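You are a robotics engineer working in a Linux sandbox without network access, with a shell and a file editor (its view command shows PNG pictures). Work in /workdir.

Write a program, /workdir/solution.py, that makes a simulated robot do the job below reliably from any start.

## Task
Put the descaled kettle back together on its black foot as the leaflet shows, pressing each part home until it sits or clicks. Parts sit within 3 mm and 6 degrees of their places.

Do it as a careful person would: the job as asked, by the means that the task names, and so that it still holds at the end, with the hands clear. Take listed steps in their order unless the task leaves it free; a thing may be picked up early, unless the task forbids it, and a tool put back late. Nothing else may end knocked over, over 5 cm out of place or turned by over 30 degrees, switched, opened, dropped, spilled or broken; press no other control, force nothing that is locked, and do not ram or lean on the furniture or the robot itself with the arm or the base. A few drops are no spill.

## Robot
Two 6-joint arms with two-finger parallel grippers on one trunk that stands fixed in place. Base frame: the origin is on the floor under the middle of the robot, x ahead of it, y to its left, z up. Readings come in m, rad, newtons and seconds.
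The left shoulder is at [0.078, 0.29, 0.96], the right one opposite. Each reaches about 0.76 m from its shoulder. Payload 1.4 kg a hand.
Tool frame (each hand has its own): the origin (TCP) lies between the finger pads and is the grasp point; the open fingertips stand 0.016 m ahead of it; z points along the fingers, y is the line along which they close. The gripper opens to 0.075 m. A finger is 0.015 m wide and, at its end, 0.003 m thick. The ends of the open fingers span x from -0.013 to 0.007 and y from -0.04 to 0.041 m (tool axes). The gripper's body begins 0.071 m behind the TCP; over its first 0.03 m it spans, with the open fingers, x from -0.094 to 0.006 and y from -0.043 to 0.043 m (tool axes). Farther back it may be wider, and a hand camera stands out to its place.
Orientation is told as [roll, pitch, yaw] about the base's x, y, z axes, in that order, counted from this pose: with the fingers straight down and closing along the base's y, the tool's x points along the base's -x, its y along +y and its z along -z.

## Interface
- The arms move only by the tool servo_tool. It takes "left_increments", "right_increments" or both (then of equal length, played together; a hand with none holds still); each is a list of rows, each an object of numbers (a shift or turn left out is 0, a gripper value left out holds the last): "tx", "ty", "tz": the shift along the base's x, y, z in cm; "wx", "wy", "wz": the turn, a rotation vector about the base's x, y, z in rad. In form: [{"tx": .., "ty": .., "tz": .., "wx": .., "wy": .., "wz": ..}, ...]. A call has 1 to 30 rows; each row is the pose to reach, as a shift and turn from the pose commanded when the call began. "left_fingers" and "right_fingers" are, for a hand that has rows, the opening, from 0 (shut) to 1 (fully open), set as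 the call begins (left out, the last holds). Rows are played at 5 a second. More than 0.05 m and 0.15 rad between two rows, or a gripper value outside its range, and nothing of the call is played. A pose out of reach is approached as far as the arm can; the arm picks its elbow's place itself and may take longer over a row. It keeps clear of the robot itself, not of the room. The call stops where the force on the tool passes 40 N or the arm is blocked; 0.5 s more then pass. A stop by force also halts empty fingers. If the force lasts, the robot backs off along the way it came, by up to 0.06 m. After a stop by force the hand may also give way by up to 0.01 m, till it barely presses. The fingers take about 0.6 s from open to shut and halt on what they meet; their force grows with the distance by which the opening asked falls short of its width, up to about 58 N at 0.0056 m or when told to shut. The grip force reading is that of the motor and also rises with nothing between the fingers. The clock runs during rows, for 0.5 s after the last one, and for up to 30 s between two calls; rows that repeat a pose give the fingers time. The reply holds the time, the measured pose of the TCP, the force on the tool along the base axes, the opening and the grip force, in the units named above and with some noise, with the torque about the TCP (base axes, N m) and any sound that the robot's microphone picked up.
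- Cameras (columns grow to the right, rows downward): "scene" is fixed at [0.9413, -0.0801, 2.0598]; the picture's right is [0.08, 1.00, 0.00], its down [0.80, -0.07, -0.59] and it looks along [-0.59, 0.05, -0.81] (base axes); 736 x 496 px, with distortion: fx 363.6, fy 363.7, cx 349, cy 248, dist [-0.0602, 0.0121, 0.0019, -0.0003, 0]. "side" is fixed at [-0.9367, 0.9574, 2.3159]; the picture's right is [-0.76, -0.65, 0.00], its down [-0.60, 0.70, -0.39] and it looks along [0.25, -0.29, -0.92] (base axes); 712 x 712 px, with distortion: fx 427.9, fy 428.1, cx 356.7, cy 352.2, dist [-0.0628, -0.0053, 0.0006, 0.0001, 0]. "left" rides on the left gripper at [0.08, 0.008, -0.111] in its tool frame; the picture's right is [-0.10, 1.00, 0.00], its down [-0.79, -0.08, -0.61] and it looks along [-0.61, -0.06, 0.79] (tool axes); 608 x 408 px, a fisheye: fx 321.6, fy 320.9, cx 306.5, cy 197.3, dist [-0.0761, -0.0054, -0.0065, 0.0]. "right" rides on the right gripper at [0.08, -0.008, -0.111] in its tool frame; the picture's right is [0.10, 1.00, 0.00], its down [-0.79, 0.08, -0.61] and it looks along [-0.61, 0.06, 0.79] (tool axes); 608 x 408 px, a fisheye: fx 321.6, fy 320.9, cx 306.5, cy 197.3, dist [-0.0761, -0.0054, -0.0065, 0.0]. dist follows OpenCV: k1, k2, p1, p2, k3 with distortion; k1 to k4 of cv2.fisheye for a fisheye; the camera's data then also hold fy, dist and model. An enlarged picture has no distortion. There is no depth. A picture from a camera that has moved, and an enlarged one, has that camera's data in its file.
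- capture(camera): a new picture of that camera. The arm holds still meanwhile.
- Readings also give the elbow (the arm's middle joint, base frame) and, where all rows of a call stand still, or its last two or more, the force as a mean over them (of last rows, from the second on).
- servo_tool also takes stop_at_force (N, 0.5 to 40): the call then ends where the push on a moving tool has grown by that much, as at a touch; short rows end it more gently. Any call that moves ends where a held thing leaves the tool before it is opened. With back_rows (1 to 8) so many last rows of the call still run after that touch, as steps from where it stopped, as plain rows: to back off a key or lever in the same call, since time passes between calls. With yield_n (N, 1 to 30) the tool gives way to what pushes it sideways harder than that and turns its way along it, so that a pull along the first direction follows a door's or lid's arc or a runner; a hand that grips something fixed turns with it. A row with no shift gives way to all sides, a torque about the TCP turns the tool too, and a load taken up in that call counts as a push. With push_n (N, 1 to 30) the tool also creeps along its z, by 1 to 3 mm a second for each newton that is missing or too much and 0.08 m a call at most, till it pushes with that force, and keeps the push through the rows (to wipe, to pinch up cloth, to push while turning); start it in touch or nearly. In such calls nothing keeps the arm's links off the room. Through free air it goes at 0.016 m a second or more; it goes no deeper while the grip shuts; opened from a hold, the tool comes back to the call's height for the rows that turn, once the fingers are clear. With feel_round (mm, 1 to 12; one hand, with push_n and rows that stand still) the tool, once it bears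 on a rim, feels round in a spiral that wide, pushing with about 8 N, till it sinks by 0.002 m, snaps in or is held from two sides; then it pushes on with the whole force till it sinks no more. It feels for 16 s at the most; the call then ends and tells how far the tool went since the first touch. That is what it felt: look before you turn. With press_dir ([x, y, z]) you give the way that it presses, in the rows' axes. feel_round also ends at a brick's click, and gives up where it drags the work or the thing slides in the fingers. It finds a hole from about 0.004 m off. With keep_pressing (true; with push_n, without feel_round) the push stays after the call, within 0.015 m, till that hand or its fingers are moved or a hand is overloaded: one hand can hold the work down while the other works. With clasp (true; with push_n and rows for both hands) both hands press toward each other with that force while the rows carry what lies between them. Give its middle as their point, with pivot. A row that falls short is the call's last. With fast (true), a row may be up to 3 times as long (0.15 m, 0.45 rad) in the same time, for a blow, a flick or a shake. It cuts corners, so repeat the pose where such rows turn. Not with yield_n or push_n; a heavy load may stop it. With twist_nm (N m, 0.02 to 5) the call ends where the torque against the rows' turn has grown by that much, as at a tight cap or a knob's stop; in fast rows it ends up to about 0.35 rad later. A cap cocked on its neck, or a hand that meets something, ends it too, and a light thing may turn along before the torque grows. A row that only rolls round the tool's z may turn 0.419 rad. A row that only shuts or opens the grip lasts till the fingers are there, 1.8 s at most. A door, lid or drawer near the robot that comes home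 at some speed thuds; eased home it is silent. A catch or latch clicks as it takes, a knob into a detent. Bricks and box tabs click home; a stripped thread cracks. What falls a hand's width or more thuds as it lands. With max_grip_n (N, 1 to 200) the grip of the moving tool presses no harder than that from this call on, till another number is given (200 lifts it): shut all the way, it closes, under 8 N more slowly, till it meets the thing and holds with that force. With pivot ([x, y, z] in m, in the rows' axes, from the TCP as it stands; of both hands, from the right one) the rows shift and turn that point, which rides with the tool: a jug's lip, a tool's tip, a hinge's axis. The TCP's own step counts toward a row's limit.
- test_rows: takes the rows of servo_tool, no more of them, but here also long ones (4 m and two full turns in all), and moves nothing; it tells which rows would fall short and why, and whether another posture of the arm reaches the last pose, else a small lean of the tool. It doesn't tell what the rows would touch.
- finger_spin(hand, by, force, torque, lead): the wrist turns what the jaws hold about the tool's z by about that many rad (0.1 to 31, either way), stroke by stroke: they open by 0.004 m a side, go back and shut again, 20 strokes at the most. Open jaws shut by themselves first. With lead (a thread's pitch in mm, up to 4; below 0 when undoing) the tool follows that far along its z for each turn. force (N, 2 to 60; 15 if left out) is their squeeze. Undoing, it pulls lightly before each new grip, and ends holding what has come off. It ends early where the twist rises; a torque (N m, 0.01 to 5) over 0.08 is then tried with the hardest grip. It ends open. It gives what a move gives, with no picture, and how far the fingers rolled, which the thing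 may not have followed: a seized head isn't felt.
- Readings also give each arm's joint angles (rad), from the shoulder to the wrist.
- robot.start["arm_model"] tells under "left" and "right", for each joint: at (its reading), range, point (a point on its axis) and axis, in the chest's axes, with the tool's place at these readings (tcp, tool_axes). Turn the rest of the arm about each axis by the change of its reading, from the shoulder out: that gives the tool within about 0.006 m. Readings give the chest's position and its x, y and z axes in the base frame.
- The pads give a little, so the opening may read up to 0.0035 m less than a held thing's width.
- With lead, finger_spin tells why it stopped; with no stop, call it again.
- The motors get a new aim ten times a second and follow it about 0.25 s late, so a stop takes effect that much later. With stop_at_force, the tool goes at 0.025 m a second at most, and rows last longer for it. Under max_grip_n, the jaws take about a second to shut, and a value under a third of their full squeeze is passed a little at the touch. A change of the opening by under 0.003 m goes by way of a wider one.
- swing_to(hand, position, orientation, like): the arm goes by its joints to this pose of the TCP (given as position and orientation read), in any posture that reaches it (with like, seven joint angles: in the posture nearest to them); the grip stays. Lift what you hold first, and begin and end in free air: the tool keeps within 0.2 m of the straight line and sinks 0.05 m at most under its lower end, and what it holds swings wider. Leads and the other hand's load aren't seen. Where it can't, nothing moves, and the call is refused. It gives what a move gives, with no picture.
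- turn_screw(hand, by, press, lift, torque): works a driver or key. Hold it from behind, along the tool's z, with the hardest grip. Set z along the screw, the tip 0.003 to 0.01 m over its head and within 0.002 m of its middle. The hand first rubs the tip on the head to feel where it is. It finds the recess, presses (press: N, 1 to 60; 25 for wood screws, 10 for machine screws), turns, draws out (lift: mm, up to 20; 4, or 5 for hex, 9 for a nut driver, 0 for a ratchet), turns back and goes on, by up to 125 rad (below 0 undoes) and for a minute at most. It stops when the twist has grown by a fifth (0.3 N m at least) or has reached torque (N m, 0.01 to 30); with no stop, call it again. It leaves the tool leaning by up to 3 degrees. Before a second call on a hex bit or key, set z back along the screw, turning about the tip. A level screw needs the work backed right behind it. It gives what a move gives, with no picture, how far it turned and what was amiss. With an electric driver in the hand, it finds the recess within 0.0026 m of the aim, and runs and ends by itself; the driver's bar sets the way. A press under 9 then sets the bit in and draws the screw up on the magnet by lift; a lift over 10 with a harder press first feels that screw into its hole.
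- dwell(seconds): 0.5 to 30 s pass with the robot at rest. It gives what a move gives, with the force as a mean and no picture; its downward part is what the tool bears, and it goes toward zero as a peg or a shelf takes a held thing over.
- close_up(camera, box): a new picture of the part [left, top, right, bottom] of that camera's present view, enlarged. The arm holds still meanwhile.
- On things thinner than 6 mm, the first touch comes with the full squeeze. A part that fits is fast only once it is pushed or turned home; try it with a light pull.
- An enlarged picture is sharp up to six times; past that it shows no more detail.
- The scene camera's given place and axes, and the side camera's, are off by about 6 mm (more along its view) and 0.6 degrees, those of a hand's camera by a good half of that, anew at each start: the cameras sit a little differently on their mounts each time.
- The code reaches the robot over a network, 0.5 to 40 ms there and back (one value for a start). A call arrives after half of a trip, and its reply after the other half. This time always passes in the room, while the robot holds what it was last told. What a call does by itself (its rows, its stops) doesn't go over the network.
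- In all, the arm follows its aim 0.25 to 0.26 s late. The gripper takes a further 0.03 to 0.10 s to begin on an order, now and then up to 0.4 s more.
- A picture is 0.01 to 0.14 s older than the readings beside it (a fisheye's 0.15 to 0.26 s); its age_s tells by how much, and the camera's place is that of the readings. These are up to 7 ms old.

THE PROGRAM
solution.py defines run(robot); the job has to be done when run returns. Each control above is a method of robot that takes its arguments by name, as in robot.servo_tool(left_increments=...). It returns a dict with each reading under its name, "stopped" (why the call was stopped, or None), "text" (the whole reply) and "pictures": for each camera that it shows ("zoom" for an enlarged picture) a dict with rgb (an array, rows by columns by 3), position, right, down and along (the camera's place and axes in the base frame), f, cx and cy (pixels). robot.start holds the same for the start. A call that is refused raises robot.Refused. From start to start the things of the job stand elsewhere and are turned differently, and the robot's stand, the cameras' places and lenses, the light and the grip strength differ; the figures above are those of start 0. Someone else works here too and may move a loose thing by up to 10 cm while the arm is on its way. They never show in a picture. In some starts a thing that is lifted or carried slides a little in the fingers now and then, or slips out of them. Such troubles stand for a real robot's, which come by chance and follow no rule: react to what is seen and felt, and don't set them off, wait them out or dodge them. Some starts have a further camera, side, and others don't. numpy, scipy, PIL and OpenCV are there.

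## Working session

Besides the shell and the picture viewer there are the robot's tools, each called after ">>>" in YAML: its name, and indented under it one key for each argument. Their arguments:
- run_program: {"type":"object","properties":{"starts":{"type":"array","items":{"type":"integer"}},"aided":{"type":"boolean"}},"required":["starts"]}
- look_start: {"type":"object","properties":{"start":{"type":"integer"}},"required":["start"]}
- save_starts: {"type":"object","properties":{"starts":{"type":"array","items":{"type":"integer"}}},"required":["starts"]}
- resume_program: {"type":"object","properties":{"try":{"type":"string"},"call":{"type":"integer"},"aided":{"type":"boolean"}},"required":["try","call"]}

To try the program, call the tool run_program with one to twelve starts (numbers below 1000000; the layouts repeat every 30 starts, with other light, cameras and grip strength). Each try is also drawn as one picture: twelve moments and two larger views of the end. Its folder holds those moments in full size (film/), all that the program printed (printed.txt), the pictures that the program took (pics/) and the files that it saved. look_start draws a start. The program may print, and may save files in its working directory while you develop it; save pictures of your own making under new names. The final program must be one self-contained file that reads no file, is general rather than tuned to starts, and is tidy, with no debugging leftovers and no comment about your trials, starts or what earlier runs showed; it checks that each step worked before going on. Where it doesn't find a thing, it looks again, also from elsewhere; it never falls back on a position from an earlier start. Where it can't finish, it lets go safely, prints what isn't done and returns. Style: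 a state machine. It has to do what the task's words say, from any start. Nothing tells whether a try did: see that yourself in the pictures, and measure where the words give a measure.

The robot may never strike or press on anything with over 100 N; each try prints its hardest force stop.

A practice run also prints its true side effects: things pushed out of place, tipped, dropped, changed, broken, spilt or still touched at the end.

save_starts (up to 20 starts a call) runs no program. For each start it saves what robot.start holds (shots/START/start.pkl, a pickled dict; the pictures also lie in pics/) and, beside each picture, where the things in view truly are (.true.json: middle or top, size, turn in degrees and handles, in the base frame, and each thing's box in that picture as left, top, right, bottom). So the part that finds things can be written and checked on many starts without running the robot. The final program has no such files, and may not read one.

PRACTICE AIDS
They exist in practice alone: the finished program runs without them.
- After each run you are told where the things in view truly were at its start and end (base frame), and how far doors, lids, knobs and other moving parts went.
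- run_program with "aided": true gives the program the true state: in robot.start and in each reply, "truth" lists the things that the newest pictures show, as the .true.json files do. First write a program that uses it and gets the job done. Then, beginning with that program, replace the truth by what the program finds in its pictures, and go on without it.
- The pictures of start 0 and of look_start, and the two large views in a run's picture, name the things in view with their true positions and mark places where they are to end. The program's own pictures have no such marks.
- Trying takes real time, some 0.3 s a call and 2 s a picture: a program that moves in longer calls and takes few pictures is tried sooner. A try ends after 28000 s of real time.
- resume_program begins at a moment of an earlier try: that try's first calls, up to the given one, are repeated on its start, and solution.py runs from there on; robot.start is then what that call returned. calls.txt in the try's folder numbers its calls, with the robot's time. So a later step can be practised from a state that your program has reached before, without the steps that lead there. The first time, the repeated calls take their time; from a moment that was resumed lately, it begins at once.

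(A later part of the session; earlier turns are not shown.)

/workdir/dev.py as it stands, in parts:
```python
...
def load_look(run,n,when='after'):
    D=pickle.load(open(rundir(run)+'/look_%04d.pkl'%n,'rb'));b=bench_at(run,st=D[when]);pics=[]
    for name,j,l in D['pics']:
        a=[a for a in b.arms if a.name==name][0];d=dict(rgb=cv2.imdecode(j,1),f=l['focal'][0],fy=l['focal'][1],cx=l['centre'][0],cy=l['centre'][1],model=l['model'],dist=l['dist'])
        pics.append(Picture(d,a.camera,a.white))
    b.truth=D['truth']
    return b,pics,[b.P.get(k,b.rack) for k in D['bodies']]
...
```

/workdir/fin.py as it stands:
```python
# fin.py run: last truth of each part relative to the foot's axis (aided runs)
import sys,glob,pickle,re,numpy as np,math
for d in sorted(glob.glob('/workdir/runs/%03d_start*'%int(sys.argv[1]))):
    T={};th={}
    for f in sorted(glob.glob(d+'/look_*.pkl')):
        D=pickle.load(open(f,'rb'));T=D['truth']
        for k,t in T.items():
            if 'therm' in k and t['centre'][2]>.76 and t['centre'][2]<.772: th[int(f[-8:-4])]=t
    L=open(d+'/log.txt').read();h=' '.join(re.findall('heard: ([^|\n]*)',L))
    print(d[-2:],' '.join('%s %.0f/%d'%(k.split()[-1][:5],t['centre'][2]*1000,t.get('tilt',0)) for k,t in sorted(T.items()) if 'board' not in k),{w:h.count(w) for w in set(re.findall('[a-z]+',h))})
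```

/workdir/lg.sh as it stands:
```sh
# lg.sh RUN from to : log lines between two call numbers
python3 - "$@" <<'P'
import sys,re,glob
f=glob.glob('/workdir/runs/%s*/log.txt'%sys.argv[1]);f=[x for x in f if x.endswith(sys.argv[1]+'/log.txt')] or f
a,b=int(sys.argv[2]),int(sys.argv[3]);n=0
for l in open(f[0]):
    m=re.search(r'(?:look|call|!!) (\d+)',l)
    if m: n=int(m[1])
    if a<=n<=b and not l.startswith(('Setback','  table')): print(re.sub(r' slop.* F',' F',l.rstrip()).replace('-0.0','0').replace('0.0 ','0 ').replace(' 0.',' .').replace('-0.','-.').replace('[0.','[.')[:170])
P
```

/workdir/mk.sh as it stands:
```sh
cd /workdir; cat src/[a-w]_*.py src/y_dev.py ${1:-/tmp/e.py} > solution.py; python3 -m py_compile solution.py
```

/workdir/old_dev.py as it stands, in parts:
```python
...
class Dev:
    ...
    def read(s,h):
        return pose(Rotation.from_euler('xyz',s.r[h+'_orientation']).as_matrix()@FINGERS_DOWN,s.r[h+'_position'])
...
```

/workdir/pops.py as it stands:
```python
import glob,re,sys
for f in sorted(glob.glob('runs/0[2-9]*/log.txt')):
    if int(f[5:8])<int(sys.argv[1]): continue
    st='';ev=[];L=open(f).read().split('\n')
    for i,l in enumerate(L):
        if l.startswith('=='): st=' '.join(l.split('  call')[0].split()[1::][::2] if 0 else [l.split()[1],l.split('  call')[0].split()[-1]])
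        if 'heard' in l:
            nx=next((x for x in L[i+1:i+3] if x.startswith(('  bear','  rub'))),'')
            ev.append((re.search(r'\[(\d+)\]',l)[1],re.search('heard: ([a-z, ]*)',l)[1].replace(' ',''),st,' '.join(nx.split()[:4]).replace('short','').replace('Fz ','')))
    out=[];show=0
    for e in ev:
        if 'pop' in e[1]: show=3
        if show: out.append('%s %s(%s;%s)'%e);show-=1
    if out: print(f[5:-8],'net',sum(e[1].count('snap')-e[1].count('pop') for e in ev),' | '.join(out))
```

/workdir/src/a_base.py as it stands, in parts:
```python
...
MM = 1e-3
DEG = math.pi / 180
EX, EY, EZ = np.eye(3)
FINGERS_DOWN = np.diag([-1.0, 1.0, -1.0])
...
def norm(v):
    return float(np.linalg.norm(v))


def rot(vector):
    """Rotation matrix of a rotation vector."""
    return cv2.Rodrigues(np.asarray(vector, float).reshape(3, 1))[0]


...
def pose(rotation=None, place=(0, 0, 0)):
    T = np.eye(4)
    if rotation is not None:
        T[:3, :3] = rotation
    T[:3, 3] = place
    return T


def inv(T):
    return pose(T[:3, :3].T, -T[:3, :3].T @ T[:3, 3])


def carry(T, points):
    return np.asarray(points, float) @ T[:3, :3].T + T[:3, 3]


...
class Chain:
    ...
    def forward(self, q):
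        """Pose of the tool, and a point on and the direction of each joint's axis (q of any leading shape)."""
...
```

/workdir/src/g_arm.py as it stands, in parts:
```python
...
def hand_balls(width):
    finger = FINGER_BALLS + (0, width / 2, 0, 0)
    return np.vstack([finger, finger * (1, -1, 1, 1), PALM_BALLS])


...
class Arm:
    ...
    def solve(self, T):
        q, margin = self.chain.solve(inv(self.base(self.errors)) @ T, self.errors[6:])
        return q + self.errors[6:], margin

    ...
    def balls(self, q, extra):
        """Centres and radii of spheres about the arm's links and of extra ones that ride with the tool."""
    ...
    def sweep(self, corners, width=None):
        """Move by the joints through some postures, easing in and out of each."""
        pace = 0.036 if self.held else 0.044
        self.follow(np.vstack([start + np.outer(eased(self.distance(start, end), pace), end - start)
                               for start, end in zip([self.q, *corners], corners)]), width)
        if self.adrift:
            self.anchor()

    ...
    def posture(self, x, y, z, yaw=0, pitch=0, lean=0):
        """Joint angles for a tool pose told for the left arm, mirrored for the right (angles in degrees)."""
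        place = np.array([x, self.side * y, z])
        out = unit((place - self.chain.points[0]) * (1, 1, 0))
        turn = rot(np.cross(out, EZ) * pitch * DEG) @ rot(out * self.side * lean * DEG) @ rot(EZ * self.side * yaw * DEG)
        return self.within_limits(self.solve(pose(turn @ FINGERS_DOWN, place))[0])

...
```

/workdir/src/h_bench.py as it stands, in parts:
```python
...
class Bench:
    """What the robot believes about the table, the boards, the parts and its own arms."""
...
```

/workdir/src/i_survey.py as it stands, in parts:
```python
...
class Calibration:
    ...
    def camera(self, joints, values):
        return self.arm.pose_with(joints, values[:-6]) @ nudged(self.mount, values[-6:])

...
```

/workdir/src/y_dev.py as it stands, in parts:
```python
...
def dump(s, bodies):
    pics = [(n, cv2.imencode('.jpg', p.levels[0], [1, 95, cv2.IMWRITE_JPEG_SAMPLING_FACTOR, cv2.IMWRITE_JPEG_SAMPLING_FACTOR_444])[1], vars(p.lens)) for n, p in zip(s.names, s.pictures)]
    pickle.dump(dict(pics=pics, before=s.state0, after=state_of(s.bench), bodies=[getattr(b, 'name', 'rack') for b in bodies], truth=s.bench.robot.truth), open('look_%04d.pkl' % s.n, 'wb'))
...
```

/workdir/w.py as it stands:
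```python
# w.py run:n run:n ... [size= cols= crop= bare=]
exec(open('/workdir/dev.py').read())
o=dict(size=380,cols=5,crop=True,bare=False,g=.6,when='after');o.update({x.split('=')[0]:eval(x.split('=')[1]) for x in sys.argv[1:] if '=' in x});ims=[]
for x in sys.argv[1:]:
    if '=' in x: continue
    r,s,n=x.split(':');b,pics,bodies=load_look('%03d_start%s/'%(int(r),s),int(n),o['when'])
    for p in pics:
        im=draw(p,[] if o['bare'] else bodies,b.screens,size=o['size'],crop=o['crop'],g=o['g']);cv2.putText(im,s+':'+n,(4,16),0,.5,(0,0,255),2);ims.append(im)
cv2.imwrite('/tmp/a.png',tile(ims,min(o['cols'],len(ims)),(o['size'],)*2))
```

>>> run_program:
  starts: [35,40,41,42,43,44,45,46,47,48,49]
  aided: true

```text
start 35: the program ran to its end; ended at 1882 s after 1011 calls; force stops 0; side effects: none; picture: runs/029_start35/film.png
truly, at the start (base frame, m): kettle foot middle [0.458, -0.137, 0.765], turned 25.0 degrees; control block middle [0.342, -0.462, 0.752], turned -173.0 degrees; heating plate middle [0.391, 0.087, 0.761], turned -81.0 degrees; seal ring middle [0.411, 0.29, 0.757], turned -142.0 degrees; limescale filter middle [0.611, -0.15, 0.744], turned -68.0 degrees; steam pipe middle [0.538, -0.315, 0.783], turned -90.0 degrees; water gauge middle [0.518, -0.375, 0.796], turned -90.0 degrees; thermostat middle [0.67, -0.295, 0.757], turned -148.0 degrees; thermostat middle [0.368, -0.251, 0.749], turned -46.0 degrees; steel jug middle [0.596, 0.321, 0.81], turned 76.0 degrees; kettle handle middle [0.583, 0.028, 0.758], turned 27.0 degrees; switch block middle [0.528, -0.259, 0.75], turned -160.0 degrees; rocker cap middle [0.408, -0.412, 0.756], turned 9.0 degrees; dished lid middle [0.609, -0.517, 0.763], turned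 104.0 degrees; lid knob middle [0.463, -0.542, 0.758], turned -54.0 degrees; teakettle parts board middle [0.519, 0.196, 0.744], turned -91.0 degrees
truly, at the end (base frame, m): kettle foot middle [0.405, -0.03, 0.765], turned 63.0 degrees; control block middle [0.396, -0.049, 0.759], turned -117.0 degrees; heating plate middle [0.395, -0.049, 0.79], turned 87.0 degrees; seal ring middle [0.395, -0.048, 0.789], turned -150.0 degrees; steam pipe middle [0.413, -0.015, 0.856], turned -26.0 degrees; water gauge middle [0.458, -0.08, 0.843], turned -102.0 degrees; steel jug middle [0.416, -0.033, 0.84], turned 64.0 degrees; kettle handle middle [0.433, 0.025, 0.841], turned 65.0 degrees; switch block middle [0.433, 0.027, 0.902], turned 65.0 degrees; pilot lens middle [0.428, 0.015, 0.914], turned -171.0 degrees; rocker cap middle [0.437, 0.035, 0.913], turned 66.0 degrees; dished lid middle [0.395, -0.049, 0.91], turned 151.0 degrees; lid knob middle [0.395, -0.049, 0.922], turned 32.0 degrees
!! 163 the first thermostat has slid in the fingers < take take _see_held _check_hold
!! 170 the first thermostat has slid in the fingers < put_in bring _see _check_hold
!! 211 the second thermostat lies otherwise than was thought < take take _check_place
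!! 983 the knob has slid in the fingers < put_in put_in _enter _line_up _see _check_hold
The kettle is together.

start 40: the program ran to its end; ended at 1700 s after 872 calls; force stops 0; side effects: none; picture: runs/029_start40/film.png
truly, at the start (base frame, m): kettle foot middle [0.502, 0.055, 0.765], turned -171.0 degrees; control block middle [0.338, -0.028, 0.747], turned 83.0 degrees; heating plate middle [0.307, 0.16, 0.757], turned 59.0 degrees; seal ring middle [0.354, 0.414, 0.757], turned 18.0 degrees; limescale filter middle [0.234, 0.028, 0.744], turned 45.0 degrees; steam pipe middle [0.438, -0.165, 0.783], turned -90.0 degrees; water gauge middle [0.418, -0.225, 0.796], turned -90.0 degrees; thermostat middle [0.245, -0.041, 0.749], turned 140.0 degrees; thermostat middle [0.226, -0.332, 0.749], turned -83.0 degrees; steel jug middle [0.592, 0.442, 0.81], turned 23.0 degrees; kettle handle middle [0.326, -0.361, 0.761], turned 115.0 degrees; switch block middle [0.529, -0.105, 0.75], turned -129.0 degrees; pilot lens middle [0.3, 0.068, 0.749], turned -161.0 degrees; rocker cap middle [0.364, -0.439, 0.748], turned -96.0 degrees; dished lid middle [0.512, -0.349, 0.763], turned 114.0 degrees; lid knob middle [0.245, -0.254, 0.756], turned 115.0 degrees
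truly, at the end (base frame, m): kettle foot middle [0.392, 0.003, 0.765], turned 67.0 degrees; control block middle [0.383, -0.016, 0.759], turned 66.0 degrees; heating plate middle [0.383, -0.016, 0.79], turned 101.0 degrees; seal ring middle [0.383, -0.016, 0.789], turned -18.0 degrees; steam pipe middle [0.399, 0.019, 0.856], turned 8.0 degrees; water gauge middle [0.448, -0.043, 0.843], turned -128.0 degrees; steel jug middle [0.403, 0.001, 0.84], turned 67.0 degrees; kettle handle middle [0.416, 0.06, 0.841], turned 68.0 degrees; switch block middle [0.417, 0.062, 0.902], turned 68.0 degrees; pilot lens middle [0.412, 0.05, 0.914], turned -168.0 degrees; rocker cap middle [0.42, 0.07, 0.913], turned 69.0 degrees; dished lid middle [0.384, -0.016, 0.91], turned 152.0 degrees; lid knob middle [0.384, -0.016, 0.922], turned 49.0 degrees; teakettle parts board middle [0.413, -0.264, 0.762], turned -90.0 degrees; teakettle parts board middle [0.47, 0.327, 0.744], turned -96.0 degrees
!! 101 the foot lies otherwise than was thought < take take _check_place
!! 236 the second thermostat has slid in the fingers < put_in bring _see _check_hold
The kettle is together.

start 41: the program ran to its end; ended at 2339 s after 1237 calls; force stops 0; side effects: none; picture: runs/029_start41/film.png
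truly, at the start (base frame, m): kettle foot middle [0.589, -0.063, 0.765], turned 67.0 degrees; control block middle [0.329, -0.568, 0.752], turned -157.0 degrees; heating plate middle [0.34, 0.038, 0.758], turned -76.0 degrees; seal ring middle [0.392, 0.218, 0.757], turned 88.0 degrees; limescale filter middle [0.369, -0.194, 0.744], turned 93.0 degrees; steam pipe middle [0.507, -0.303, 0.783], turned -89.0 degrees; water gauge middle [0.488, -0.364, 0.796], turned -89.0 degrees; thermostat middle [0.311, -0.102, 0.749], turned -62.0 degrees; thermostat middle [0.485, -0.429, 0.757], turned 86.0 degrees; steel jug middle [0.585, 0.275, 0.81], turned -159.0 degrees; kettle handle middle [0.413, -0.349, 0.761], turned 78.0 degrees; switch block middle [0.458, -0.079, 0.75], turned 142.0 degrees; pilot lens middle [0.325, -0.152, 0.749], turned -105.0 degrees; rocker cap middle [0.336, -0.397, 0.756], turned -116.0 degrees; dished lid middle [0.534, -0.57, 0.76], turned -108.0 degrees; lid knob middle [0.433, -0.216, 0.75], turned 94.0 degrees
truly, at the end (base frame, m): kettle foot middle [0.385, -0.009, 0.765], turned 60.0 degrees; control block middle [0.374, -0.027, 0.759], turned -120.0 degrees; heating plate middle [0.374, -0.028, 0.79], turned -65.0 degrees; seal ring middle [0.374, -0.028, 0.789], turned 64.0 degrees; limescale filter middle [0.357, -0.059, 0.864], turned 60.0 degrees; steam pipe middle [0.394, 0.005, 0.856], turned -8.0 degrees; water gauge middle [0.435, -0.063, 0.843], turned -170.0 degrees; steel jug middle [0.396, -0.013, 0.84], turned 60.0 degrees; kettle handle middle [0.416, 0.044, 0.841], turned 60.0 degrees; switch block middle [0.418, 0.045, 0.903], turned 60.0 degrees; pilot lens middle [0.322, -0.182, 0.746], turned 30.0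 degrees; rocker cap middle [0.423, 0.053, 0.915], turned -119.0 degrees; dished lid middle [0.534, -0.57, 0.76], turned -108.0 degrees; lid knob middle [0.433, -0.216, 0.75], turned 94.0 degrees; teakettle parts board middle [0.484, -0.403, 0.762], turned -89.0 degrees
!! 221 the second thermostat has slid in the fingers < take take _see_held _check_hold
!! 844 the pilot lens does not go in < put_in put_in _enter
!! 876 the left arm was stopped: stopped in row 8 (left hand): the arm was blocked (forearm on something outside); the commanded pose is now the measu
!! 1101 the pilot lens is not where it was thought to be < choose check_table check_table
!! 1132 the pilot lens lies otherwise than was thought < take take _check_place
!! 1168 the pilot lens has slid in the fingers < take take _see_held _check_hold
!! 1175 the pilot lens has slid in the fingers < set_down set_down _see_held _check_hold
Not done: pilot lens, lid, knob, a catch that does not click.

start 42: the program ran to its end; ended at 1755 s after 920 calls; force stops 0; side effects: none; picture: runs/029_start42/film.png
truly, at the start (base frame, m): kettle foot middle [0.586, 0.022, 0.765], turned -14.0 degrees; control block middle [0.448, -0.497, 0.747], turned 48.0 degrees; heating plate middle [0.636, 0.182, 0.761], turned -69.0 degrees; seal ring middle [0.41, 0.42, 0.757], turned -126.0 degrees; limescale filter middle [0.418, 0.016, 0.744], turned -144.0 degrees; steam pipe middle [0.538, -0.215, 0.783], turned -90.0 degrees; water gauge middle [0.518, -0.275, 0.796], turned -90.0 degrees; thermostat middle [0.374, -0.058, 0.749], turned -48.0 degrees; thermostat middle [0.341, -0.464, 0.749], turned -48.0 degrees; steel jug middle [0.661, 0.435, 0.807], turned 101.0 degrees; kettle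 handle middle [0.453, -0.372, 0.761], turned -53.0 degrees; switch block middle [0.356, -0.136, 0.75], turned 4.0 degrees; pilot lens middle [0.492, -0.082, 0.749], turned 94.0 degrees; rocker cap middle [0.554, -0.147, 0.748], turned -16.0 degrees; dished lid middle [0.622, -0.419, 0.763], turned 165.0 degrees; lid knob middle [0.363, -0.232, 0.758], turned -36.0 degrees
truly, at the end (base frame, m): kettle foot middle [0.406, 0.002, 0.765], turned 69.0 degrees; control block middle [0.398, -0.017, 0.759], turned 69.0 degrees; heating plate middle [0.398, -0.018, 0.79], turned -106.0 degrees; seal ring middle [0.398, -0.018, 0.789], turned -175.0 degrees; limescale filter middle [0.385, -0.051, 0.864], turned 69.0 degrees; water gauge middle [0.463, -0.042, 0.843], turned -124.0 degrees; steel jug middle [0.417, 0.0, 0.84], turned 69.0 degrees; kettle handle middle [0.427, 0.06, 0.841], turned 69.0 degrees; switch block middle [0.428, 0.062, 0.902], turned 69.0 degrees; pilot lens middle [0.423, 0.05, 0.914], turned 40.0 degrees; rocker cap middle [0.431, 0.07, 0.913], turned 69.0 degrees; dished lid middle [0.398, -0.018, 0.909], turned -153.0 degrees; lid knob middle [0.398, -0.018, 0.921], turned 17.0 degrees
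The kettle is together.

start 43: the program ran to its end; ended at 1916 s after 982 calls; force stops 0; side effects: none; picture: runs/029_start43/film.png
truly, at the start (base frame, m): kettle foot middle [0.484, 0.005, 0.765], turned 93.0 degrees; control block middle [0.391, -0.189, 0.747], turned 125.0 degrees; heating plate middle [0.335, 0.139, 0.761], turned -105.0 degrees; seal ring middle [0.544, 0.378, 0.756], turned -27.0 degrees; limescale filter middle [0.277, -0.047, 0.744], turned 118.0 degrees; steam pipe middle [0.438, -0.265, 0.783], turned -90.0 degrees; water gauge middle [0.418, -0.325, 0.796], turned -90.0 degrees; thermostat middle [0.552, -0.415, 0.757], turned -62.0 degrees; thermostat middle [0.519, -0.491, 0.757], turned -89.0 degrees; steel jug middle [0.593, 0.201, 0.809], turned -99.0 degrees; kettle handle middle [0.363, -0.294, 0.773], turned -51.0 degrees; switch block middle [0.386, -0.098, 0.75], turned -118.0 degrees; pilot lens middle [0.277, -0.119, 0.749], turned 130.0 degrees; rocker cap middle [0.409, -0.411, 0.756], turned 66.0 degrees; dished lid middle [0.404, -0.518, 0.761], turned -96.0 degrees; lid knob middle [0.26, -0.488, 0.758], turned 168.0 degrees
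truly, at the end (base frame, m): kettle foot middle [0.396, -0.004, 0.765], turned 68.0 degrees; control block middle [0.388, -0.023, 0.759], turned 67.0 degrees; heating plate middle [0.388, -0.023, 0.79], turned -99.0 degrees; seal ring middle [0.389, -0.023, 0.789], turned -83.0 degrees; water gauge middle [0.453, -0.05, 0.843], turned -113.0 degrees; steel jug middle [0.407, -0.006, 0.84], turned 68.0 degrees; kettle handle middle [0.42, 0.054, 0.841], turned 68.0 degrees; switch block middle [0.42, 0.056, 0.902], turned 68.0 degrees; pilot lens middle [0.416, 0.043, 0.914], turned 79.0 degrees; rocker cap middle [0.424, 0.064, 0.914], turned 68.0 degrees; dished lid middle [0.388, -0.023, 0.909], turned 10.0 degrees; lid knob middle [0.388, -0.023, 0.921], turned -43.0 degrees; teakettle parts board middle [0.413, -0.365, 0.762], turned -90.0 degrees; teakettle parts board middle [0.414, 0.27, 0.744], turned -92.0 degrees
!! 614 the handle lies otherwise than was thought < take take _check_place
!! 669 the handle lies otherwise than was thought < take take _check_place
The kettle is together.

start 44: the program ran to its end; ended at 1739 s after 902 calls; force stops 0; side effects: none; picture: runs/029_start44/film.png
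truly, at the start (base frame, m): kettle foot middle [0.385, -0.037, 0.765], turned -76.0 degrees; control block middle [0.295, -0.191, 0.747], turned 81.0 degrees; heating plate middle [0.591, 0.017, 0.753], turned 125.0 degrees; seal ring middle [0.324, 0.249, 0.757], turned -20.0 degrees; limescale filter middle [0.288, -0.582, 0.744], turned -164.0 degrees; steam pipe middle [0.438, -0.265, 0.783], turned -90.0 degrees; water gauge middle [0.418, -0.325, 0.796], turned -90.0 degrees; thermostat middle [0.256, -0.349, 0.757], turned -12.0 degrees; thermostat middle [0.583, -0.23, 0.749], turned -45.0 degrees; steel jug middle [0.525, 0.241, 0.81], turned 162.0 degrees; kettle handle middle [0.253, -0.444, 0.76], turned -124.0 degrees; switch block middle [0.351, -0.559, 0.75], turned -6.0 degrees; pilot lens middle [0.391, -0.15, 0.749], turned 99.0 degrees; rocker cap middle [0.26, -0.091, 0.748], turned -72.0 degrees; dished lid middle [0.468, -0.527, 0.76], turned 66.0 degrees; lid knob middle [0.318, -0.336, 0.758], turned 39.0 degrees
truly, at the end (base frame, m): kettle foot middle [0.383, 0.003, 0.765], turned 70.0 degrees; control block middle [0.376, -0.017, 0.759], turned 70.0 degrees; heating plate middle [0.376, -0.016, 0.79], turned 137.0 degrees; seal ring middle [0.376, -0.016, 0.789], turned 40.0 degrees; limescale filter middle [0.364, -0.05, 0.864], turned 70.0 degrees; water gauge middle [0.441, -0.04, 0.843], turned -110.0 degrees; steel jug middle [0.394, 0.002, 0.84], turned 70.0 degrees; kettle handle middle [0.403, 0.061, 0.841], turned 71.0 degrees; switch block middle [0.404, 0.063, 0.902], turned 71.0 degrees; pilot lens middle [0.4, 0.051, 0.914], turned 82.0 degrees; rocker cap middle [0.407, 0.072, 0.913], turned -111.0 degrees; dished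 lid middle [0.376, -0.017, 0.909], turned 164.0 degrees; lid knob middle [0.376, -0.017, 0.921], turned 50.0 degrees; teakettle parts board middle [0.413, -0.365, 0.762], turned -90.0 degrees; teakettle parts board middle [0.431, 0.279, 0.744], turned -106.0 degrees
!! 517 the handle lies otherwise than was thought < take take _check_place
!! 744 the pilot lens does not go in < put_in put_in _enter
The kettle is together.

start 45: the program ran to its end; ended at 1930 s after 1010 calls; force stops 0; side effects: none; picture: runs/029_start45/film.png
truly, at the start (base frame, m): kettle foot middle [0.522, 0.132, 0.765], turned -101.0 degrees; control block middle [0.307, -0.328, 0.755], turned 59.0 degrees; heating plate middle [0.327, 0.153, 0.753], turned -90.0 degrees; seal ring middle [0.369, 0.338, 0.757], turned 57.0 degrees; limescale filter middle [0.368, -0.109, 0.752], turned -55.0 degrees; steam pipe middle [0.488, -0.115, 0.783], turned -90.0 degrees; water gauge middle [0.468, -0.175, 0.796], turned -90.0 degrees; thermostat middle [0.408, -0.346, 0.757], turned -55.0 degrees; thermostat middle [0.641, -0.265, 0.749], turned 93.0 degrees; steel jug middle [0.58, 0.434, 0.81], turned -112.0 degrees; kettle handle middle [0.28, -0.22, 0.756], turned -84.0 degrees; switch block middle [0.313, -0.038, 0.75], turned -42.0 degrees; pilot lens middle [0.348, 0.039, 0.749], turned -52.0 degrees; rocker cap middle [0.402, -0.408, 0.748], turned 178.0 degrees; dished lid middle [0.548, -0.27, 0.763], turned -90.0 degrees; lid knob middle [0.444, -0.006, 0.75], turned -57.0 degrees
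truly, at the end (base frame, m): kettle foot middle [0.387, 0.02, 0.765], turned 71.0 degrees; control block middle [0.38, 0.0, 0.759], turned 71.0 degrees; heating plate middle [0.38, 0.0, 0.79], turned -79.0 degrees; seal ring middle [0.38, 0.0, 0.789], turned 69.0 degrees; water gauge middle [0.446, -0.023, 0.843], turned -124.0 degrees; steel jug middle [0.398, 0.018, 0.84], turned 71.0 degrees; kettle handle middle [0.407, 0.078, 0.841], turned 69.0 degrees; switch block middle [0.408, 0.08, 0.902], turned 69.0 degrees; pilot lens middle [0.403, 0.068, 0.914], turned 108.0 degrees; rocker cap middle [0.411, 0.088, 0.913], turned -112.0 degrees; dished lid middle [0.38, 0.0, 0.909], turned -56.0 degrees; lid knob middle [0.38, 0.0, 0.921], turned -37.0 degrees
!! 791 the rocker cap has slid in the fingers < put_in bring _see _check_hold
The kettle is together.

start 46: the program ran to its end; ended at 1853 s after 1010 calls; force stops 0; side effects: none; picture: runs/029_start46/film.png
truly, at the start (base frame, m): kettle foot middle [0.497, 0.012, 0.765], turned -89.0 degrees; control block middle [0.437, -0.542, 0.747], turned 47.0 degrees; heating plate middle [0.31, 0.12, 0.757], turned 34.0 degrees; seal ring middle [0.344, 0.357, 0.757], turned -47.0 degrees; limescale filter middle [0.463, -0.425, 0.752], turned 177.0 degrees; steam pipe middle [0.488, -0.215, 0.783], turned -90.0 degrees; water gauge middle [0.468, -0.275, 0.796], turned -90.0 degrees; thermostat middle [0.322, -0.059, 0.749], turned 108.0 degrees; thermostat middle [0.449, -0.474, 0.749], turned 12.0 degrees; steel jug middle [0.632, 0.295, 0.81], turned -4.0 degrees; kettle handle middle [0.569, -0.171, 0.758], turned 100.0 degrees; switch block middle [0.402, -0.102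, 0.75], turned -9.0 degrees; pilot lens middle [0.324, -0.327, 0.757], turned 29.0 degrees; rocker cap middle [0.363, -0.251, 0.756], turned 88.0 degrees; dished lid middle [0.548, -0.37, 0.763], turned -90.0 degrees; lid knob middle [0.595, -0.031, 0.75], turned -29.0 degrees
truly, at the end (base frame, m): kettle foot middle [0.4, 0.014, 0.765], turned 69.0 degrees; control block middle [0.392, -0.006, 0.759], turned 69.0 degrees; heating plate middle [0.393, -0.005, 0.79], turned -121.0 degrees; seal ring middle [0.393, -0.006, 0.789], turned -161.0 degrees; water gauge middle [0.458, -0.029, 0.843], turned -112.0 degrees; steel jug middle [0.411, 0.013, 0.84], turned 70.0 degrees; kettle handle middle [0.422, 0.072, 0.841], turned 70.0 degrees; switch block middle [0.422, 0.074, 0.902], turned 70.0 degrees; pilot lens middle [0.418, 0.062, 0.914], turned 173.0 degrees; rocker cap middle [0.425, 0.083, 0.913], turned 71.0 degrees; dished lid middle [0.393, -0.005, 0.91], turned -30.0 degrees; lid knob middle [0.393, -0.005, 0.922], turned -14.0 degrees; teakettle parts board middle [0.463, -0.315, 0.762], turned -90.0 degrees; teakettle parts board middle [0.467, 0.303, 0.744], turned -91.0 degrees
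!! 281 the rocker cap is not where it was thought to be < choose check_table check_table
!! 599 the lid is not where it was thought to be < choose check_table check_table
!! 611 the handle lies otherwise than was thought < take take _check_place
The kettle is together.

start 47: the program ran to its end; ended at 1639 s after 847 calls; force stops 0; side effects: none; picture: runs/029_start47/film.png
truly, at the start (base frame, m): kettle foot middle [0.546, -0.102, 0.765], turned 85.0 degrees; control block middle [0.376, -0.352, 0.755], turned 175.0 degrees; heating plate middle [0.495, 0.158, 0.761], turned -159.0 degrees; seal ring middle [0.331, 0.339, 0.757], turned 100.0 degrees; limescale filter middle [0.452, -0.058, 0.744], turned 156.0 degrees; steam pipe middle [0.488, -0.265, 0.783], turned -90.0 degrees; water gauge middle [0.468, -0.325, 0.796], turned -90.0 degrees; thermostat middle [0.343, -0.584, 0.749], turned -4.0 degrees; thermostat middle [0.413, -0.51, 0.749], turned -114.0 degrees; steel jug middle [0.668, 0.177, 0.806], turned 76.0 degrees; kettle handle middle [0.328, -0.207, 0.753], turned 115.0 degrees; switch block middle [0.312, -0.407, 0.758], turned -81.0 degrees; pilot lens middle [0.629, -0.312, 0.749], turned 158.0 degrees; rocker cap middle [0.318, -0.148, 0.748], turned 109.0 degrees; dished lid middle [0.564, -0.407, 0.763], turned -178.0 degrees; lid knob middle [0.442, -0.206, 0.75], turned -174.0 degrees
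truly, at the end (base frame, m): kettle foot middle [0.389, 0.0, 0.765], turned 68.0 degrees; heating plate middle [0.382, -0.019, 0.79], turned -20.0 degrees; seal ring middle [0.381, -0.02, 0.789], turned 111.0 degrees; limescale filter middle [0.369, -0.053, 0.864], turned 68.0 degrees; water gauge middle [0.446, -0.046, 0.843], turned -141.0 degrees; steel jug middle [0.4, -0.002, 0.84], turned 68.0 degrees; kettle handle middle [0.412, 0.057, 0.841], turned 69.0 degrees; switch block middle [0.413, 0.059, 0.902], turned 69.0 degrees; pilot lens middle [0.408, 0.047, 0.914], turned -135.0 degrees; rocker cap middle [0.416, 0.067, 0.913], turned 70.0 degrees; dished lid middle [0.381, -0.02, 0.91], turned -125.0 degrees; lid knob middle [0.381, -0.02, 0.922], turned 161.0 degrees; teakettle parts board middle [0.463, -0.365, 0.762], turned -90.0 degrees; teakettle parts board middle [0.457, 0.241, 0.744], turned -92.0 degrees
!! 277 the heating plate has slid in the fingers < put_in put_in _enter _line_up _see _check_hold
!! 341 the seal ring has slid in the fingers < put_in put_in _enter _line_up _see _check_hold
The kettle is together.

start 48: the program ran to its end; ended at 1655 s after 898 calls; force stops 0; side effects: none; picture: runs/029_start48/film.png
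truly, at the start (base frame, m): kettle foot middle [0.308, 0.051, 0.765], turned 145.0 degrees; control block middle [0.249, -0.428, 0.754], turned 32.0 degrees; heating plate middle [0.482, 0.415, 0.761], turned 82.0 degrees; seal ring middle [0.329, 0.429, 0.757], turned -12.0 degrees; limescale filter middle [0.478, 0.007, 0.744], turned 21.0 degrees; steam pipe middle [0.438, -0.215, 0.783], turned -90.0 degrees; water gauge middle [0.418, -0.275, 0.796], turned -90.0 degrees; thermostat middle [0.544, -0.275, 0.757], turned 144.0 degrees; thermostat middle [0.506, -0.493, 0.749], turned 72.0 degrees; steel jug middle [0.588, 0.224, 0.809], turned -67.0 degrees; kettle handle middle [0.469, -0.157, 0.757], turned 29.0 degrees; switch block middle [0.302, -0.269, 0.758], turned 50.0 degrees; pilot lens middle [0.589, -0.245, 0.749], turned 0.0 degrees; rocker cap middle [0.346, -0.113, 0.748], turned -33.0 degrees; dished lid middle [0.498, -0.37, 0.763], turned -90.0 degrees; lid knob middle [0.319, -0.202, 0.758], turned 122.0 degrees
truly, at the end (base frame, m): kettle foot middle [0.387, 0.005, 0.765], turned 67.0 degrees; heating plate middle [0.378, -0.014, 0.79], turned -157.0 degrees; seal ring middle [0.378, -0.015, 0.789], turned -32.0 degrees; limescale filter middle [0.364, -0.048, 0.864], turned 67.0 degrees; water gauge middle [0.442, -0.042, 0.843], turned -113.0 degrees; steel jug middle [0.397, 0.002, 0.84], turned 67.0 degrees; kettle handle middle [0.41, 0.062, 0.841], turned 68.0 degrees; switch block middle [0.411, 0.063, 0.902], turned 68.0 degrees; pilot lens middle [0.406, 0.051, 0.914], turned 46.0 degrees; rocker cap middle [0.414, 0.072, 0.913], turned -112.0 degrees; dished lid middle [0.378, -0.015, 0.909], turned -47.0 degrees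; lid knob middle [0.378, -0.015, 0.921], turned -172.0 degrees; teakettle parts board middle [0.413, -0.315, 0.762], turned -90.0 degrees; teakettle parts board middle [0.416, 0.3, 0.744], turned -91.0 degrees
!! 424 the knob is not where it was thought to be < choose check_table check_table
The kettle is together.

start 49: the program ran to its end; ended at 2035 s after 1002 calls; force stops 0; side effects: none; picture: runs/029_start49/film.png
truly, at the start (base frame, m): kettle foot middle [0.487, -0.09, 0.765], turned 4.0 degrees; control block middle [0.427, -0.579, 0.747], turned -148.0 degrees; heating plate middle [0.411, 0.075, 0.759], turned 167.0 degrees; seal ring middle [0.433, 0.263, 0.757], turned -130.0 degrees; limescale filter middle [0.542, -0.478, 0.752], turned -171.0 degrees; steam pipe middle [0.538, -0.265, 0.783], turned -90.0 degrees; water gauge middle [0.518, -0.325, 0.796], turned -90.0 degrees; thermostat middle [0.642, -0.196, 0.749], turned 19.0 degrees; thermostat middle [0.319, -0.058, 0.749], turned -168.0 degrees; steel jug middle [0.619, 0.141, 0.81], turned -174.0 degrees; kettle handle middle [0.431, -0.332, 0.769], turned 68.0 degrees; switch block middle [0.468, -0.421, 0.758], turned -41.0 degrees; pilot lens middle [0.371, -0.044, 0.749], turned -58.0 degrees; rocker cap middle [0.346, -0.365, 0.748], turned 78.0 degrees; dished lid middle [0.631, -0.461, 0.763], turned -176.0 degrees; lid knob middle [0.616, -0.102, 0.75], turned -30.0 degrees
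truly, at the end (base frame, m): kettle foot middle [0.419, 0.005, 0.765], turned 72.0 degrees; control block middle [0.413, -0.016, 0.759], turned -108.0 degrees; heating plate middle [0.413, -0.015, 0.79], turned -172.0 degrees; seal ring middle [0.413, -0.015, 0.789], turned -133.0 degrees; limescale filter middle [0.401, -0.049, 0.864], turned 72.0 degrees; steam pipe middle [0.425, 0.021, 0.856], turned -17.0 degrees; water gauge middle [0.479, -0.037, 0.843], turned -108.0 degrees; steel jug middle [0.431, 0.004, 0.84], turned 72.0 degrees; kettle handle middle [0.439, 0.063, 0.841], turned 71.0 degrees; switch block middle [0.44, 0.065, 0.902], turned 70.0 degrees; pilot lens middle [0.435, 0.053, 0.914], turned 156.0 degrees; rocker cap middle [0.443, 0.074, 0.913], turned -111.0 degrees; dished lid middle [0.413, -0.015, 0.91], turned -106.0 degrees; lid knob middle [0.413, -0.015, 0.922], turned -12.0 degrees
!! 97 the first thermostat is not where it was thought to be < choose check_table check_table
!! 115 the foot has slid in the fingers < set_down set_down _see_held _check_hold
!! 554 the handle has slid in the fingers < set_down set_down _see_held _check_hold
!! 771 the pilot lens does not go in < put_in put_in _enter
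!! 777 the pilot lens has slid in the fingers < set_down set_down _see_held _check_hold
!! 784 the pilot lens has slid in the fingers < put_in bring _see _check_hold
!! 821 the pilot lens has slid in the fingers < put_in bring _see _check_hold
The kettle is together.
```

```bash
cd /workdir; python3 fin.py 29; python3 pops.py 29; sh lg.sh 029_start41 800 905 | grep -v "g[0-9]*/\(11\|7\)" | cut -c1-165
```

```text
35 block 759/0 lid 910/0 plate 790/0 foot 765/0 handl 841/0 knob 922/0 filte 864/0 lens 914/0 cap 913/0 ring 789/0 pipe 856/0 jug 840/0 block 902/0 leafl 873/0 therm 767/0 gauge 843/0 {'snap': 9}
40 tray 756/0 block 759/0 lid 910/0 plate 790/0 foot 765/0 handl 841/0 knob 922/0 filte 864/1 grid 454/0 lens 914/0 cap 913/0 ring 789/0 pipe 856/0 jug 840/0 block 902/0 leafl 873/0 therm 767/0 gauge 843/0 {'snap': 9}
41 block 759/0 lid 760/5 plate 790/0 foot 765/0 handl 841/0 knob 750/0 filte 864/0 lens 767/88 cap 915/0 ring 789/0 pipe 856/0 jug 840/0 block 903/0 therm 767/0 gauge 843/0 {'snap': 12, 'pop': 7}
42 tray 756/0 block 759/0 lid 909/0 plate 790/0 foot 765/0 handl 841/0 knob 921/0 filte 864/0 lens 914/0 tray 756/0 cap 913/0 ring 789/0 pipe 856/0 jug 840/0 block 902/0 leafl 873/0 therm 767/0 gauge 843/0 {'snap': 11, 'pop': 2}
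43 block 759/0 lid 909/0 plate 790/0 foot 765/0 handl 841/0 knob 921/0 filte 864/0 lens 914/0 cap 914/0 ring 789/0 pipe 856/0 jug 840/0 block 902/0 therm 767/0 gauge 843/0 {'snap': 9}
44 block 759/0 lid 909/0 plate 790/0 foot 765/0 handl 841/0 knob 921/0 filte 864/0 lens 914/0 cap 913/0 ring 789/0 pipe 856/0 jug 840/0 block 902/0 leafl 873/0 therm 767/0 gauge 843/0 {'snap': 9}
45 tray 756/0 block 759/0 lid 909/0 plate 790/0 foot 765/0 handl 841/0 knob 921/0 filte 864/1 lens 914/0 cap 913/0 ring 789/0 pipe 856/0 jug 840/0 block 902/0 leafl 873/0 therm 767/0 gauge 843/0 {'snap': 9}
46 tray 756/0 block 759/0 lid 910/0 plate 790/0 foot 765/0 handl 841/0 knob 922/0 filte 864/1 lens 914/0 cap 913/0 ring 789/0 pipe 856/0 jug 840/0 block 902/0 leafl 873/0 therm 767/0 gauge 843/0 {'snap': 12, 'pop': 3}
47 tray 756/0 block 759/0 lid 910/0 plate 790/0 foot 765/0 handl 841/0 knob 922/0 filte 864/0 lens 914/0 cap 913/0 ring 789/0 pipe 856/0 jug 840/0 block 902/0 leafl 873/0 therm 767/0 gauge 843/0 {'snap': 9}
48 block 759/0 lid 909/0 plate 790/0 foot 765/0 handl 841/0 knob 921/0 filte 864/1 lens 914/0 cap 913/0 ring 789/0 pipe 856/0 jug 840/0 block 902/0 therm 767/0 gauge 843/0 {'snap': 9}
49 block 759/0 lid 910/0 plate 790/0 foot 765/0 handl 841/0 knob 922/0 filte 864/1 lens 914/0 cap 913/0 ring 789/0 pipe 856/0 jug 840/0 block 902/0 therm 767/0 gauge 843/0 {'snap': 9}
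029_start41 net 5 541 pop(PUT_IN filter;rub: 2.1 ) | 556 snap(PRESS filter;bear 7: 10.1) | 679 snap(PRESS handle;bear 4: 8.2) | 867 pop(CHOOSE lens;) | 871 pop,snap,pop(CHOOSE lens;) | 876 snap,pop(CHOOSE lens;) | 877 pop(RECOVER lens;) | 889 snap,snap(MEND lens;bear 4: 6.4) | 1023 snap(MEND lens;bear 7: 5.7) | 1024 pop(MEND lens;)
029_start42 net 9 688 snap,pop(PRESS cap;bear 7: 10.4) | 721 pop(MEND lens;bear 6: 10.6) | 740 snap(MEND lens;bear 4: 6.1) | 763 snap(MEND lens;bear 8: 8.7)
029_start46 net 9 535 pop(PUT_IN filter;) | 544 snap(PRESS filter;bear 7: 9.3) | 713 snap(PRESS handle;bear 4: 3.8) | 842 snap,pop(PRESS cap;bear 10: 11.8) | 846 pop(PRESS cap;bear 12: 12.5) | 857 snap,snap(MEND lens;bear 4: 8.7) | 907 snap(PRESS lens;bear 4: 6.2)
  look 800 g0/4 .90 .87 .54 .33 free d [0 -.6 -.4] [-1.6 .8 -.2] MISS [.6 -.3 1.7] [-2.0 -2.2 .0] F -2.1
== CHOOSE pilot lens  call 801  t 1503 cpu 192 MB 306
pilot lens r2.1[26/7 27/4] pinch [ .   .  14.3] pad [ .  . 11.] from [ .33 -.15  .74] to [.41 .03 .91] rise 16 call 803
  look 807 g1/3 .84 .64 .00 .00 free d [-2.6 2.4 .5] [-.5 -.1 0] F 2.1
  look 811 g0/2 .85 free d [0 -.1 .2] [.5 .4 .0] F 1.2
  grip 10.8 force 32
  look 821 g0/3 .81 held d [-.1 .4 .4] [-.2 -1.6 -.1] F -1.1
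== PUT_IN pilot lens  call 821  t 1542 cpu 195 MB 306
  look 827 g2/3 .72 .88 .94 .53 held d [1.8 -.3 -2.8] [.1 -.4 0] MISS [-.5 -5.5 20.9] [.2 -.1 .0] F 1.1
  look 834 g0/3 .71 .82 .94 .49 held d [0 0 -.3] [0 -.6 0] MISS [.1 .3 12.1] [1.0 -.6 .0] F .8
  bear 0: Fz 1.8 short [1.1 1.5 6.9]
  look 837 g0/3 .70 .76 .95 .47 held d [-.1 0 .2] [-.1 -.1 .0] MISS [1.3 1.3 9.9] [.9 -.5 .0] F 1.8
  rub: Fz 2.6 short [.8 .2 1.0]
  look 840 g0/3 .71 .77 .94 .46 held d [0 0 -.1] [-.1 -.1 .0] MISS [.2 .3 9.7] [-.3 -.4 .0] F 2.6
  look 843 g0/3 .69 .85 .94 .48 held d [0 0 .1] [.1 0 -.1] MISS [1.2 1.5 13.5] [-.3 -.7 .0] F -1.0
!! 844 the pilot lens does not go in < put_in put_in _enter
== RECOVER pilot lens  call 844  t 1592 cpu 209 MB 306
== CHOOSE pilot lens  call 847  t 1601 cpu 209 MB 306
pilot lens r0.3[None 24/7] pinch [07  1.67 22.2 ] pad [. . .] from [.41 .04 .93] to [.33 .09 .74] rise 22 call 847
  look 850 g0/3 .47 held d [-.1 0 .1] [0 -.1 .1] F 1.1
  bear 1: Fz 3.6 short [-.1 -1.6 1.3]
  look 856 g0/3 .81 .58 .00 .00 free d [1.4 -1.5 .2] [.2 .1 0] F -2.4
== CHOOSE pilot lens  call 856  t 1626 cpu 215 MB 306
pilot lens l3.0[10/7 11/4] pinch [ .   .  14.3] pad [ 2.5  .  12. ] from [.33 .09 .74] to [.41 .03 .91] rise 18 call 858
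  look 862 g0/3 .87 .24 .00 .00 free d [-.7 1.4 0] [0 -.3 0] F .8
   [865] the left forearm leant on something, up to 6 N | head pan, tilt: [-.206, 1.059]
  look 866 g0/2 .78 free d [-.5 .7 .0] [.3 .6 .0] F 6.4
   [867] the left forearm leant on something, up to 10 N | head pan, tilt: [-.206, 1.059] | heard: pop
   [868] the left forearm leant on something, up to 12 N | head pan, tilt: [-.206, 1.059]
   [869] the left forearm leant on something, up to 13 N | head pan, tilt: [-.206, 1.059]
   [870] the left forearm leant on something, up to 15 N | head pan, tilt: [-.206, 1.059]
   [871] the left forearm leant on something, up to 18 N | head pan, tilt: [-.206, 1.059] | heard: pop, snap, pop
   [872] the left forearm leant on something, up to 19 N | head pan, tilt: [-.206, 1.059]
   [874] the left forearm leant on something, up to 19 N | head pan, tilt: [-.206, 1.059] | stops so far: 1 | stopped in row 8 (left hand): the arm was blocked (fore
   [875] head pan, tilt: [-.206, 1.059] | stops so far: 1
   [876] the left forearm leant on something, up to 15 N | head pan, tilt: [-.206, 1.059] | heard: snap, pop | stops so far: 1
!! 876 the left arm was stopped: stopped in row 8 (left hand): the arm was blocked (forearm on something outside); the commanded pose is now the measured one < take 
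== RECOVER pilot lens  call 876  t 1678 cpu 219 MB 306
   [877] the left forearm leant on something, up to 15 N | head pan, tilt: [-.206, 1.059] | heard: pop | stops so far: 1
== CHOOSE pilot lens  call 878  t 1684 cpu 219 MB 306
== MEND pilot lens  call 878  t 1684 cpu 219 MB 306
   [879] left hand out of reach, approached as far as the arm can: row 2 (row 2: joint 4 at its end (1 is at the shoulder); short by .01 m and .07 rad) | head pan, t
  look 883 g1/4 .86 .39 .55 .00 free d [0 -.3 1.1] [.4 .8 .2] MISS [.2 -.2 1.5] [-.6 .8 .8] F -1.5
  look 883 g1/5 .86 .39 .55 .00 free d [0 -.3 1.1] [.4 .8 .2] MISS [.2 -.2 1.5] [-.6 .8 .8] F -1.5
  look 885 g0/4 .89 .46 .55 .00 free d [-.1 -.1 .2] [.1 .3 .6] MISS [.2 -.2 1.7] [-.5 .6 1.0] F -1.5
  grip 23.5 force 15
   [889] head pan, tilt: [-.206, 1.059] | heard: snap, snap | stops so far: 1
  bear 4: Fz 6.4 short [0 .1 -2.1]
  look 893 g0/4 .88 .46 .54 .00 free d [-.1 -.2 -.4] [.1 .4 -1.9] MISS [.2 -.3 1.3] [-.5 .6 -1.4] F -.7
   [894] left hand out of reach, approached as far as the arm can: row 1 (row 1: joint 4 at its end (1 is at the shoulder); short by .016 m and .105 rad) | head pan,
  look 897 g0/4 .89 .45 .53 .00 free d [0 -.2 .1] [.3 .1 -.9] MISS [.2 -.2 1.4] [-.2 .6 -1.6] F -2.5
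  look 897 g0/5 .89 .45 .53 .00 free d [0 -.2 .1] [.3 .1 -.9] MISS [.2 -.2 1.4] [-.2 .6 -1.6] F -2.5
  look 900 g0/4 .88 .43 .54 .00 free d [-.1 -.1 .0] [.1 .1 -.8] MISS [.2 -.2 1.4] [-.2 .4 -1.6] F -.3
  grip 27.2 force 14
  bear 6: Fz 7.9 short [-.5 -.4 -.6]
```

```bash
cd /workdir; cat > /tmp/t.py <<'E'
exec(open('/workdir/dev.py').read())
b,pics,bodies=load_look('029_start41',866);a=b.arms[0];print('q',a.q,'tool',a.tool.T)
T,pts,axes=a.chain.forward(a.q);print('joint pts in tool frame',carry(inv(T),pts)/MM);print('axes',axes@T[:3,:3])
for n in ('handle','switch block','rocker cap','jug'):
    p=b.P[n];s=carry(inv(a.tool.T)@p.T,p.shape.skin);c,r=a.balls(a.q,hand_balls(a.width));c=carry(inv(a.flange.T),c)
    d=np.linalg.norm(s[:,None]-c,axis=2)-r;i,j=np.unravel_index(d.argmin(),d.shape);print(n,'%.1f'%(d.min()/MM),s[i]/MM,c[j]/MM,r[j],s.min(0)/MM,s.max(0)/MM)
E
python3 /tmp/t.py; sed -n '/^def palm_shape/,/^$/p' src/f_*.py; ls runs/029_start41/film; grep -h "leant\|touch" runs/*/log.txt | sed 's/^ *\[[0-9]*\] //; s/, up to.*//' | sort | uniq -c; grep -l leant runs/*/log.txt; python3 w.py 29:41:834 29:41:837 29:41:840 cols=4 size=330
```

```text
q [0.65 0.53 2.02 0.56 1.75 1.69] tool [[-0.49 -0.86  0.14  0.34]
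 [-0.86  0.5   0.12  0.08]
 [-0.17 -0.06 -0.98  0.78]
 [ 0.    0.    0.    1.  ]]
joint pts in tool frame [[ -82.34  340.13 -151.92]
 [ -86.77  318.3  -191.62]
 [-108.73  174.66 -412.07]
 [ -56.73   -1.55 -239.23]
 [ -39.26  -39.25 -166.32]
 [ -43.96    0.03 -131.05]]
axes [[ 0.17  0.05  0.98]
 [-0.98 -0.12  0.17]
 [-0.98 -0.12  0.17]
 [-0.98 -0.12  0.17]
 [ 0.12 -0.99 -0.  ]
 [ 0.   -0.   -1.  ]]
handle 3.1 [ -41.56  -74.49 -107.86] [ -43.96    0.03 -131.05] 0.075 [ -49.95 -106.01 -119.39] [ -2.13 -71.44   3.26]
switch block 2.3 [ -46.59  -76.71 -122.01] [ -43.96    0.03 -131.05] 0.075 [ -52.7  -105.04 -131.38] [  -8.93  -76.47 -106.02]
rocker cap 4.8 [ -47.92  -79.65 -128.76] [ -43.96    0.03 -131.05] 0.075 [ -53.37 -100.72 -137.23] [ -29.78  -79.65 -117.99]
jug 8.4 [  15.16  -58.57 -126.21] [ -43.96    0.03 -131.05] 0.075 [ -30.1  -175.31 -142.68] [130.83 -36.68   8.  ]
def palm_shape():
    shape = Shape(4).box("black", (-88, -1), (-43, 43), (-86, -68)).rod("black", 28.5, -230, -86, (-44, 0))
    shape.box("black", (-90, -75), (-43, 43), (-68, -50))
    return shape.keep_edges(lambda p, t: (np.abs(t[:, 2]) > 0.3) & (np.abs(p[:, 2] + 128) < 13)).finish()
00_0s.png
01_63s.png
02_125s.png
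03_215s.png
04_347s.png
05_541s.png
06_835s.png
07_1033s.png
08_1276s.png
09_1577s.png
10_1942s.png
11_2339s.png
     10 the left forearm leant on something
      8 the right forearm leant on something
runs/026_start14/log.txt
runs/029_start41/log.txt
```

View /tmp/a.png

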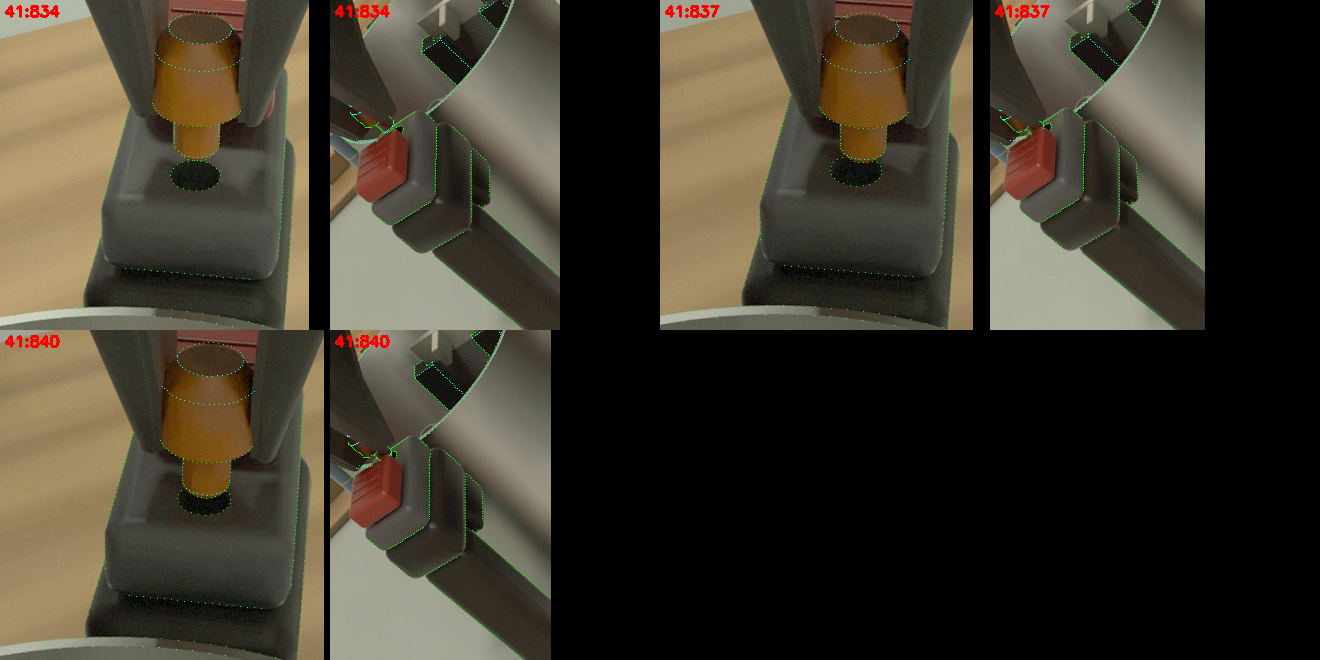

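```bash
cd /workdir; cat > wr.py <<'E'
def run(robot):
    pickle.dump(robot.start, open('start.pkl', 'wb'))
    b = Bench(robot); L, R = b.arms; out = []
    R.sweep([R.posture(0.40, 0.12, 0.86, 0, 0)])
    focus = R.chain.forward(R.q)[1][3:].mean(0)
    for az, el, dist in ((-90, 5, .33), (-135, 5, .28), (-55, 5, .32), (-100, 40, .33)):
        aim = rot(EZ * az * DEG) @ rot(EY * el * DEG)
        views = [pose(aim, focus) @ pose(rot(EX * roll * DEG) @ rot(EZ * aside * DEG) @ rot(-EY * dip * DEG) @ FINGERS_DOWN, -EX * dist) @ pose(None, -L.camera.local[:3, 3])
                 for aside in (0, 20, -20) for dip in (60, 70, 80) for roll in (0, 45, -45, 90, -90, 135, -135)]
        qs, m = L.solve(np.array(views)); print(m.max())
        if m.max() < .05: continue
        L.sweep([qs[np.minimum(m, .1).argmax()]])
        p = robot.capture(camera='left')['pictures']['left']
        out.append((p, L.camera.T, R.q))
    pickle.dump(out, open('out.pkl', 'wb'))
E
sh mk.sh wr.py
```

```text
(no output)
```

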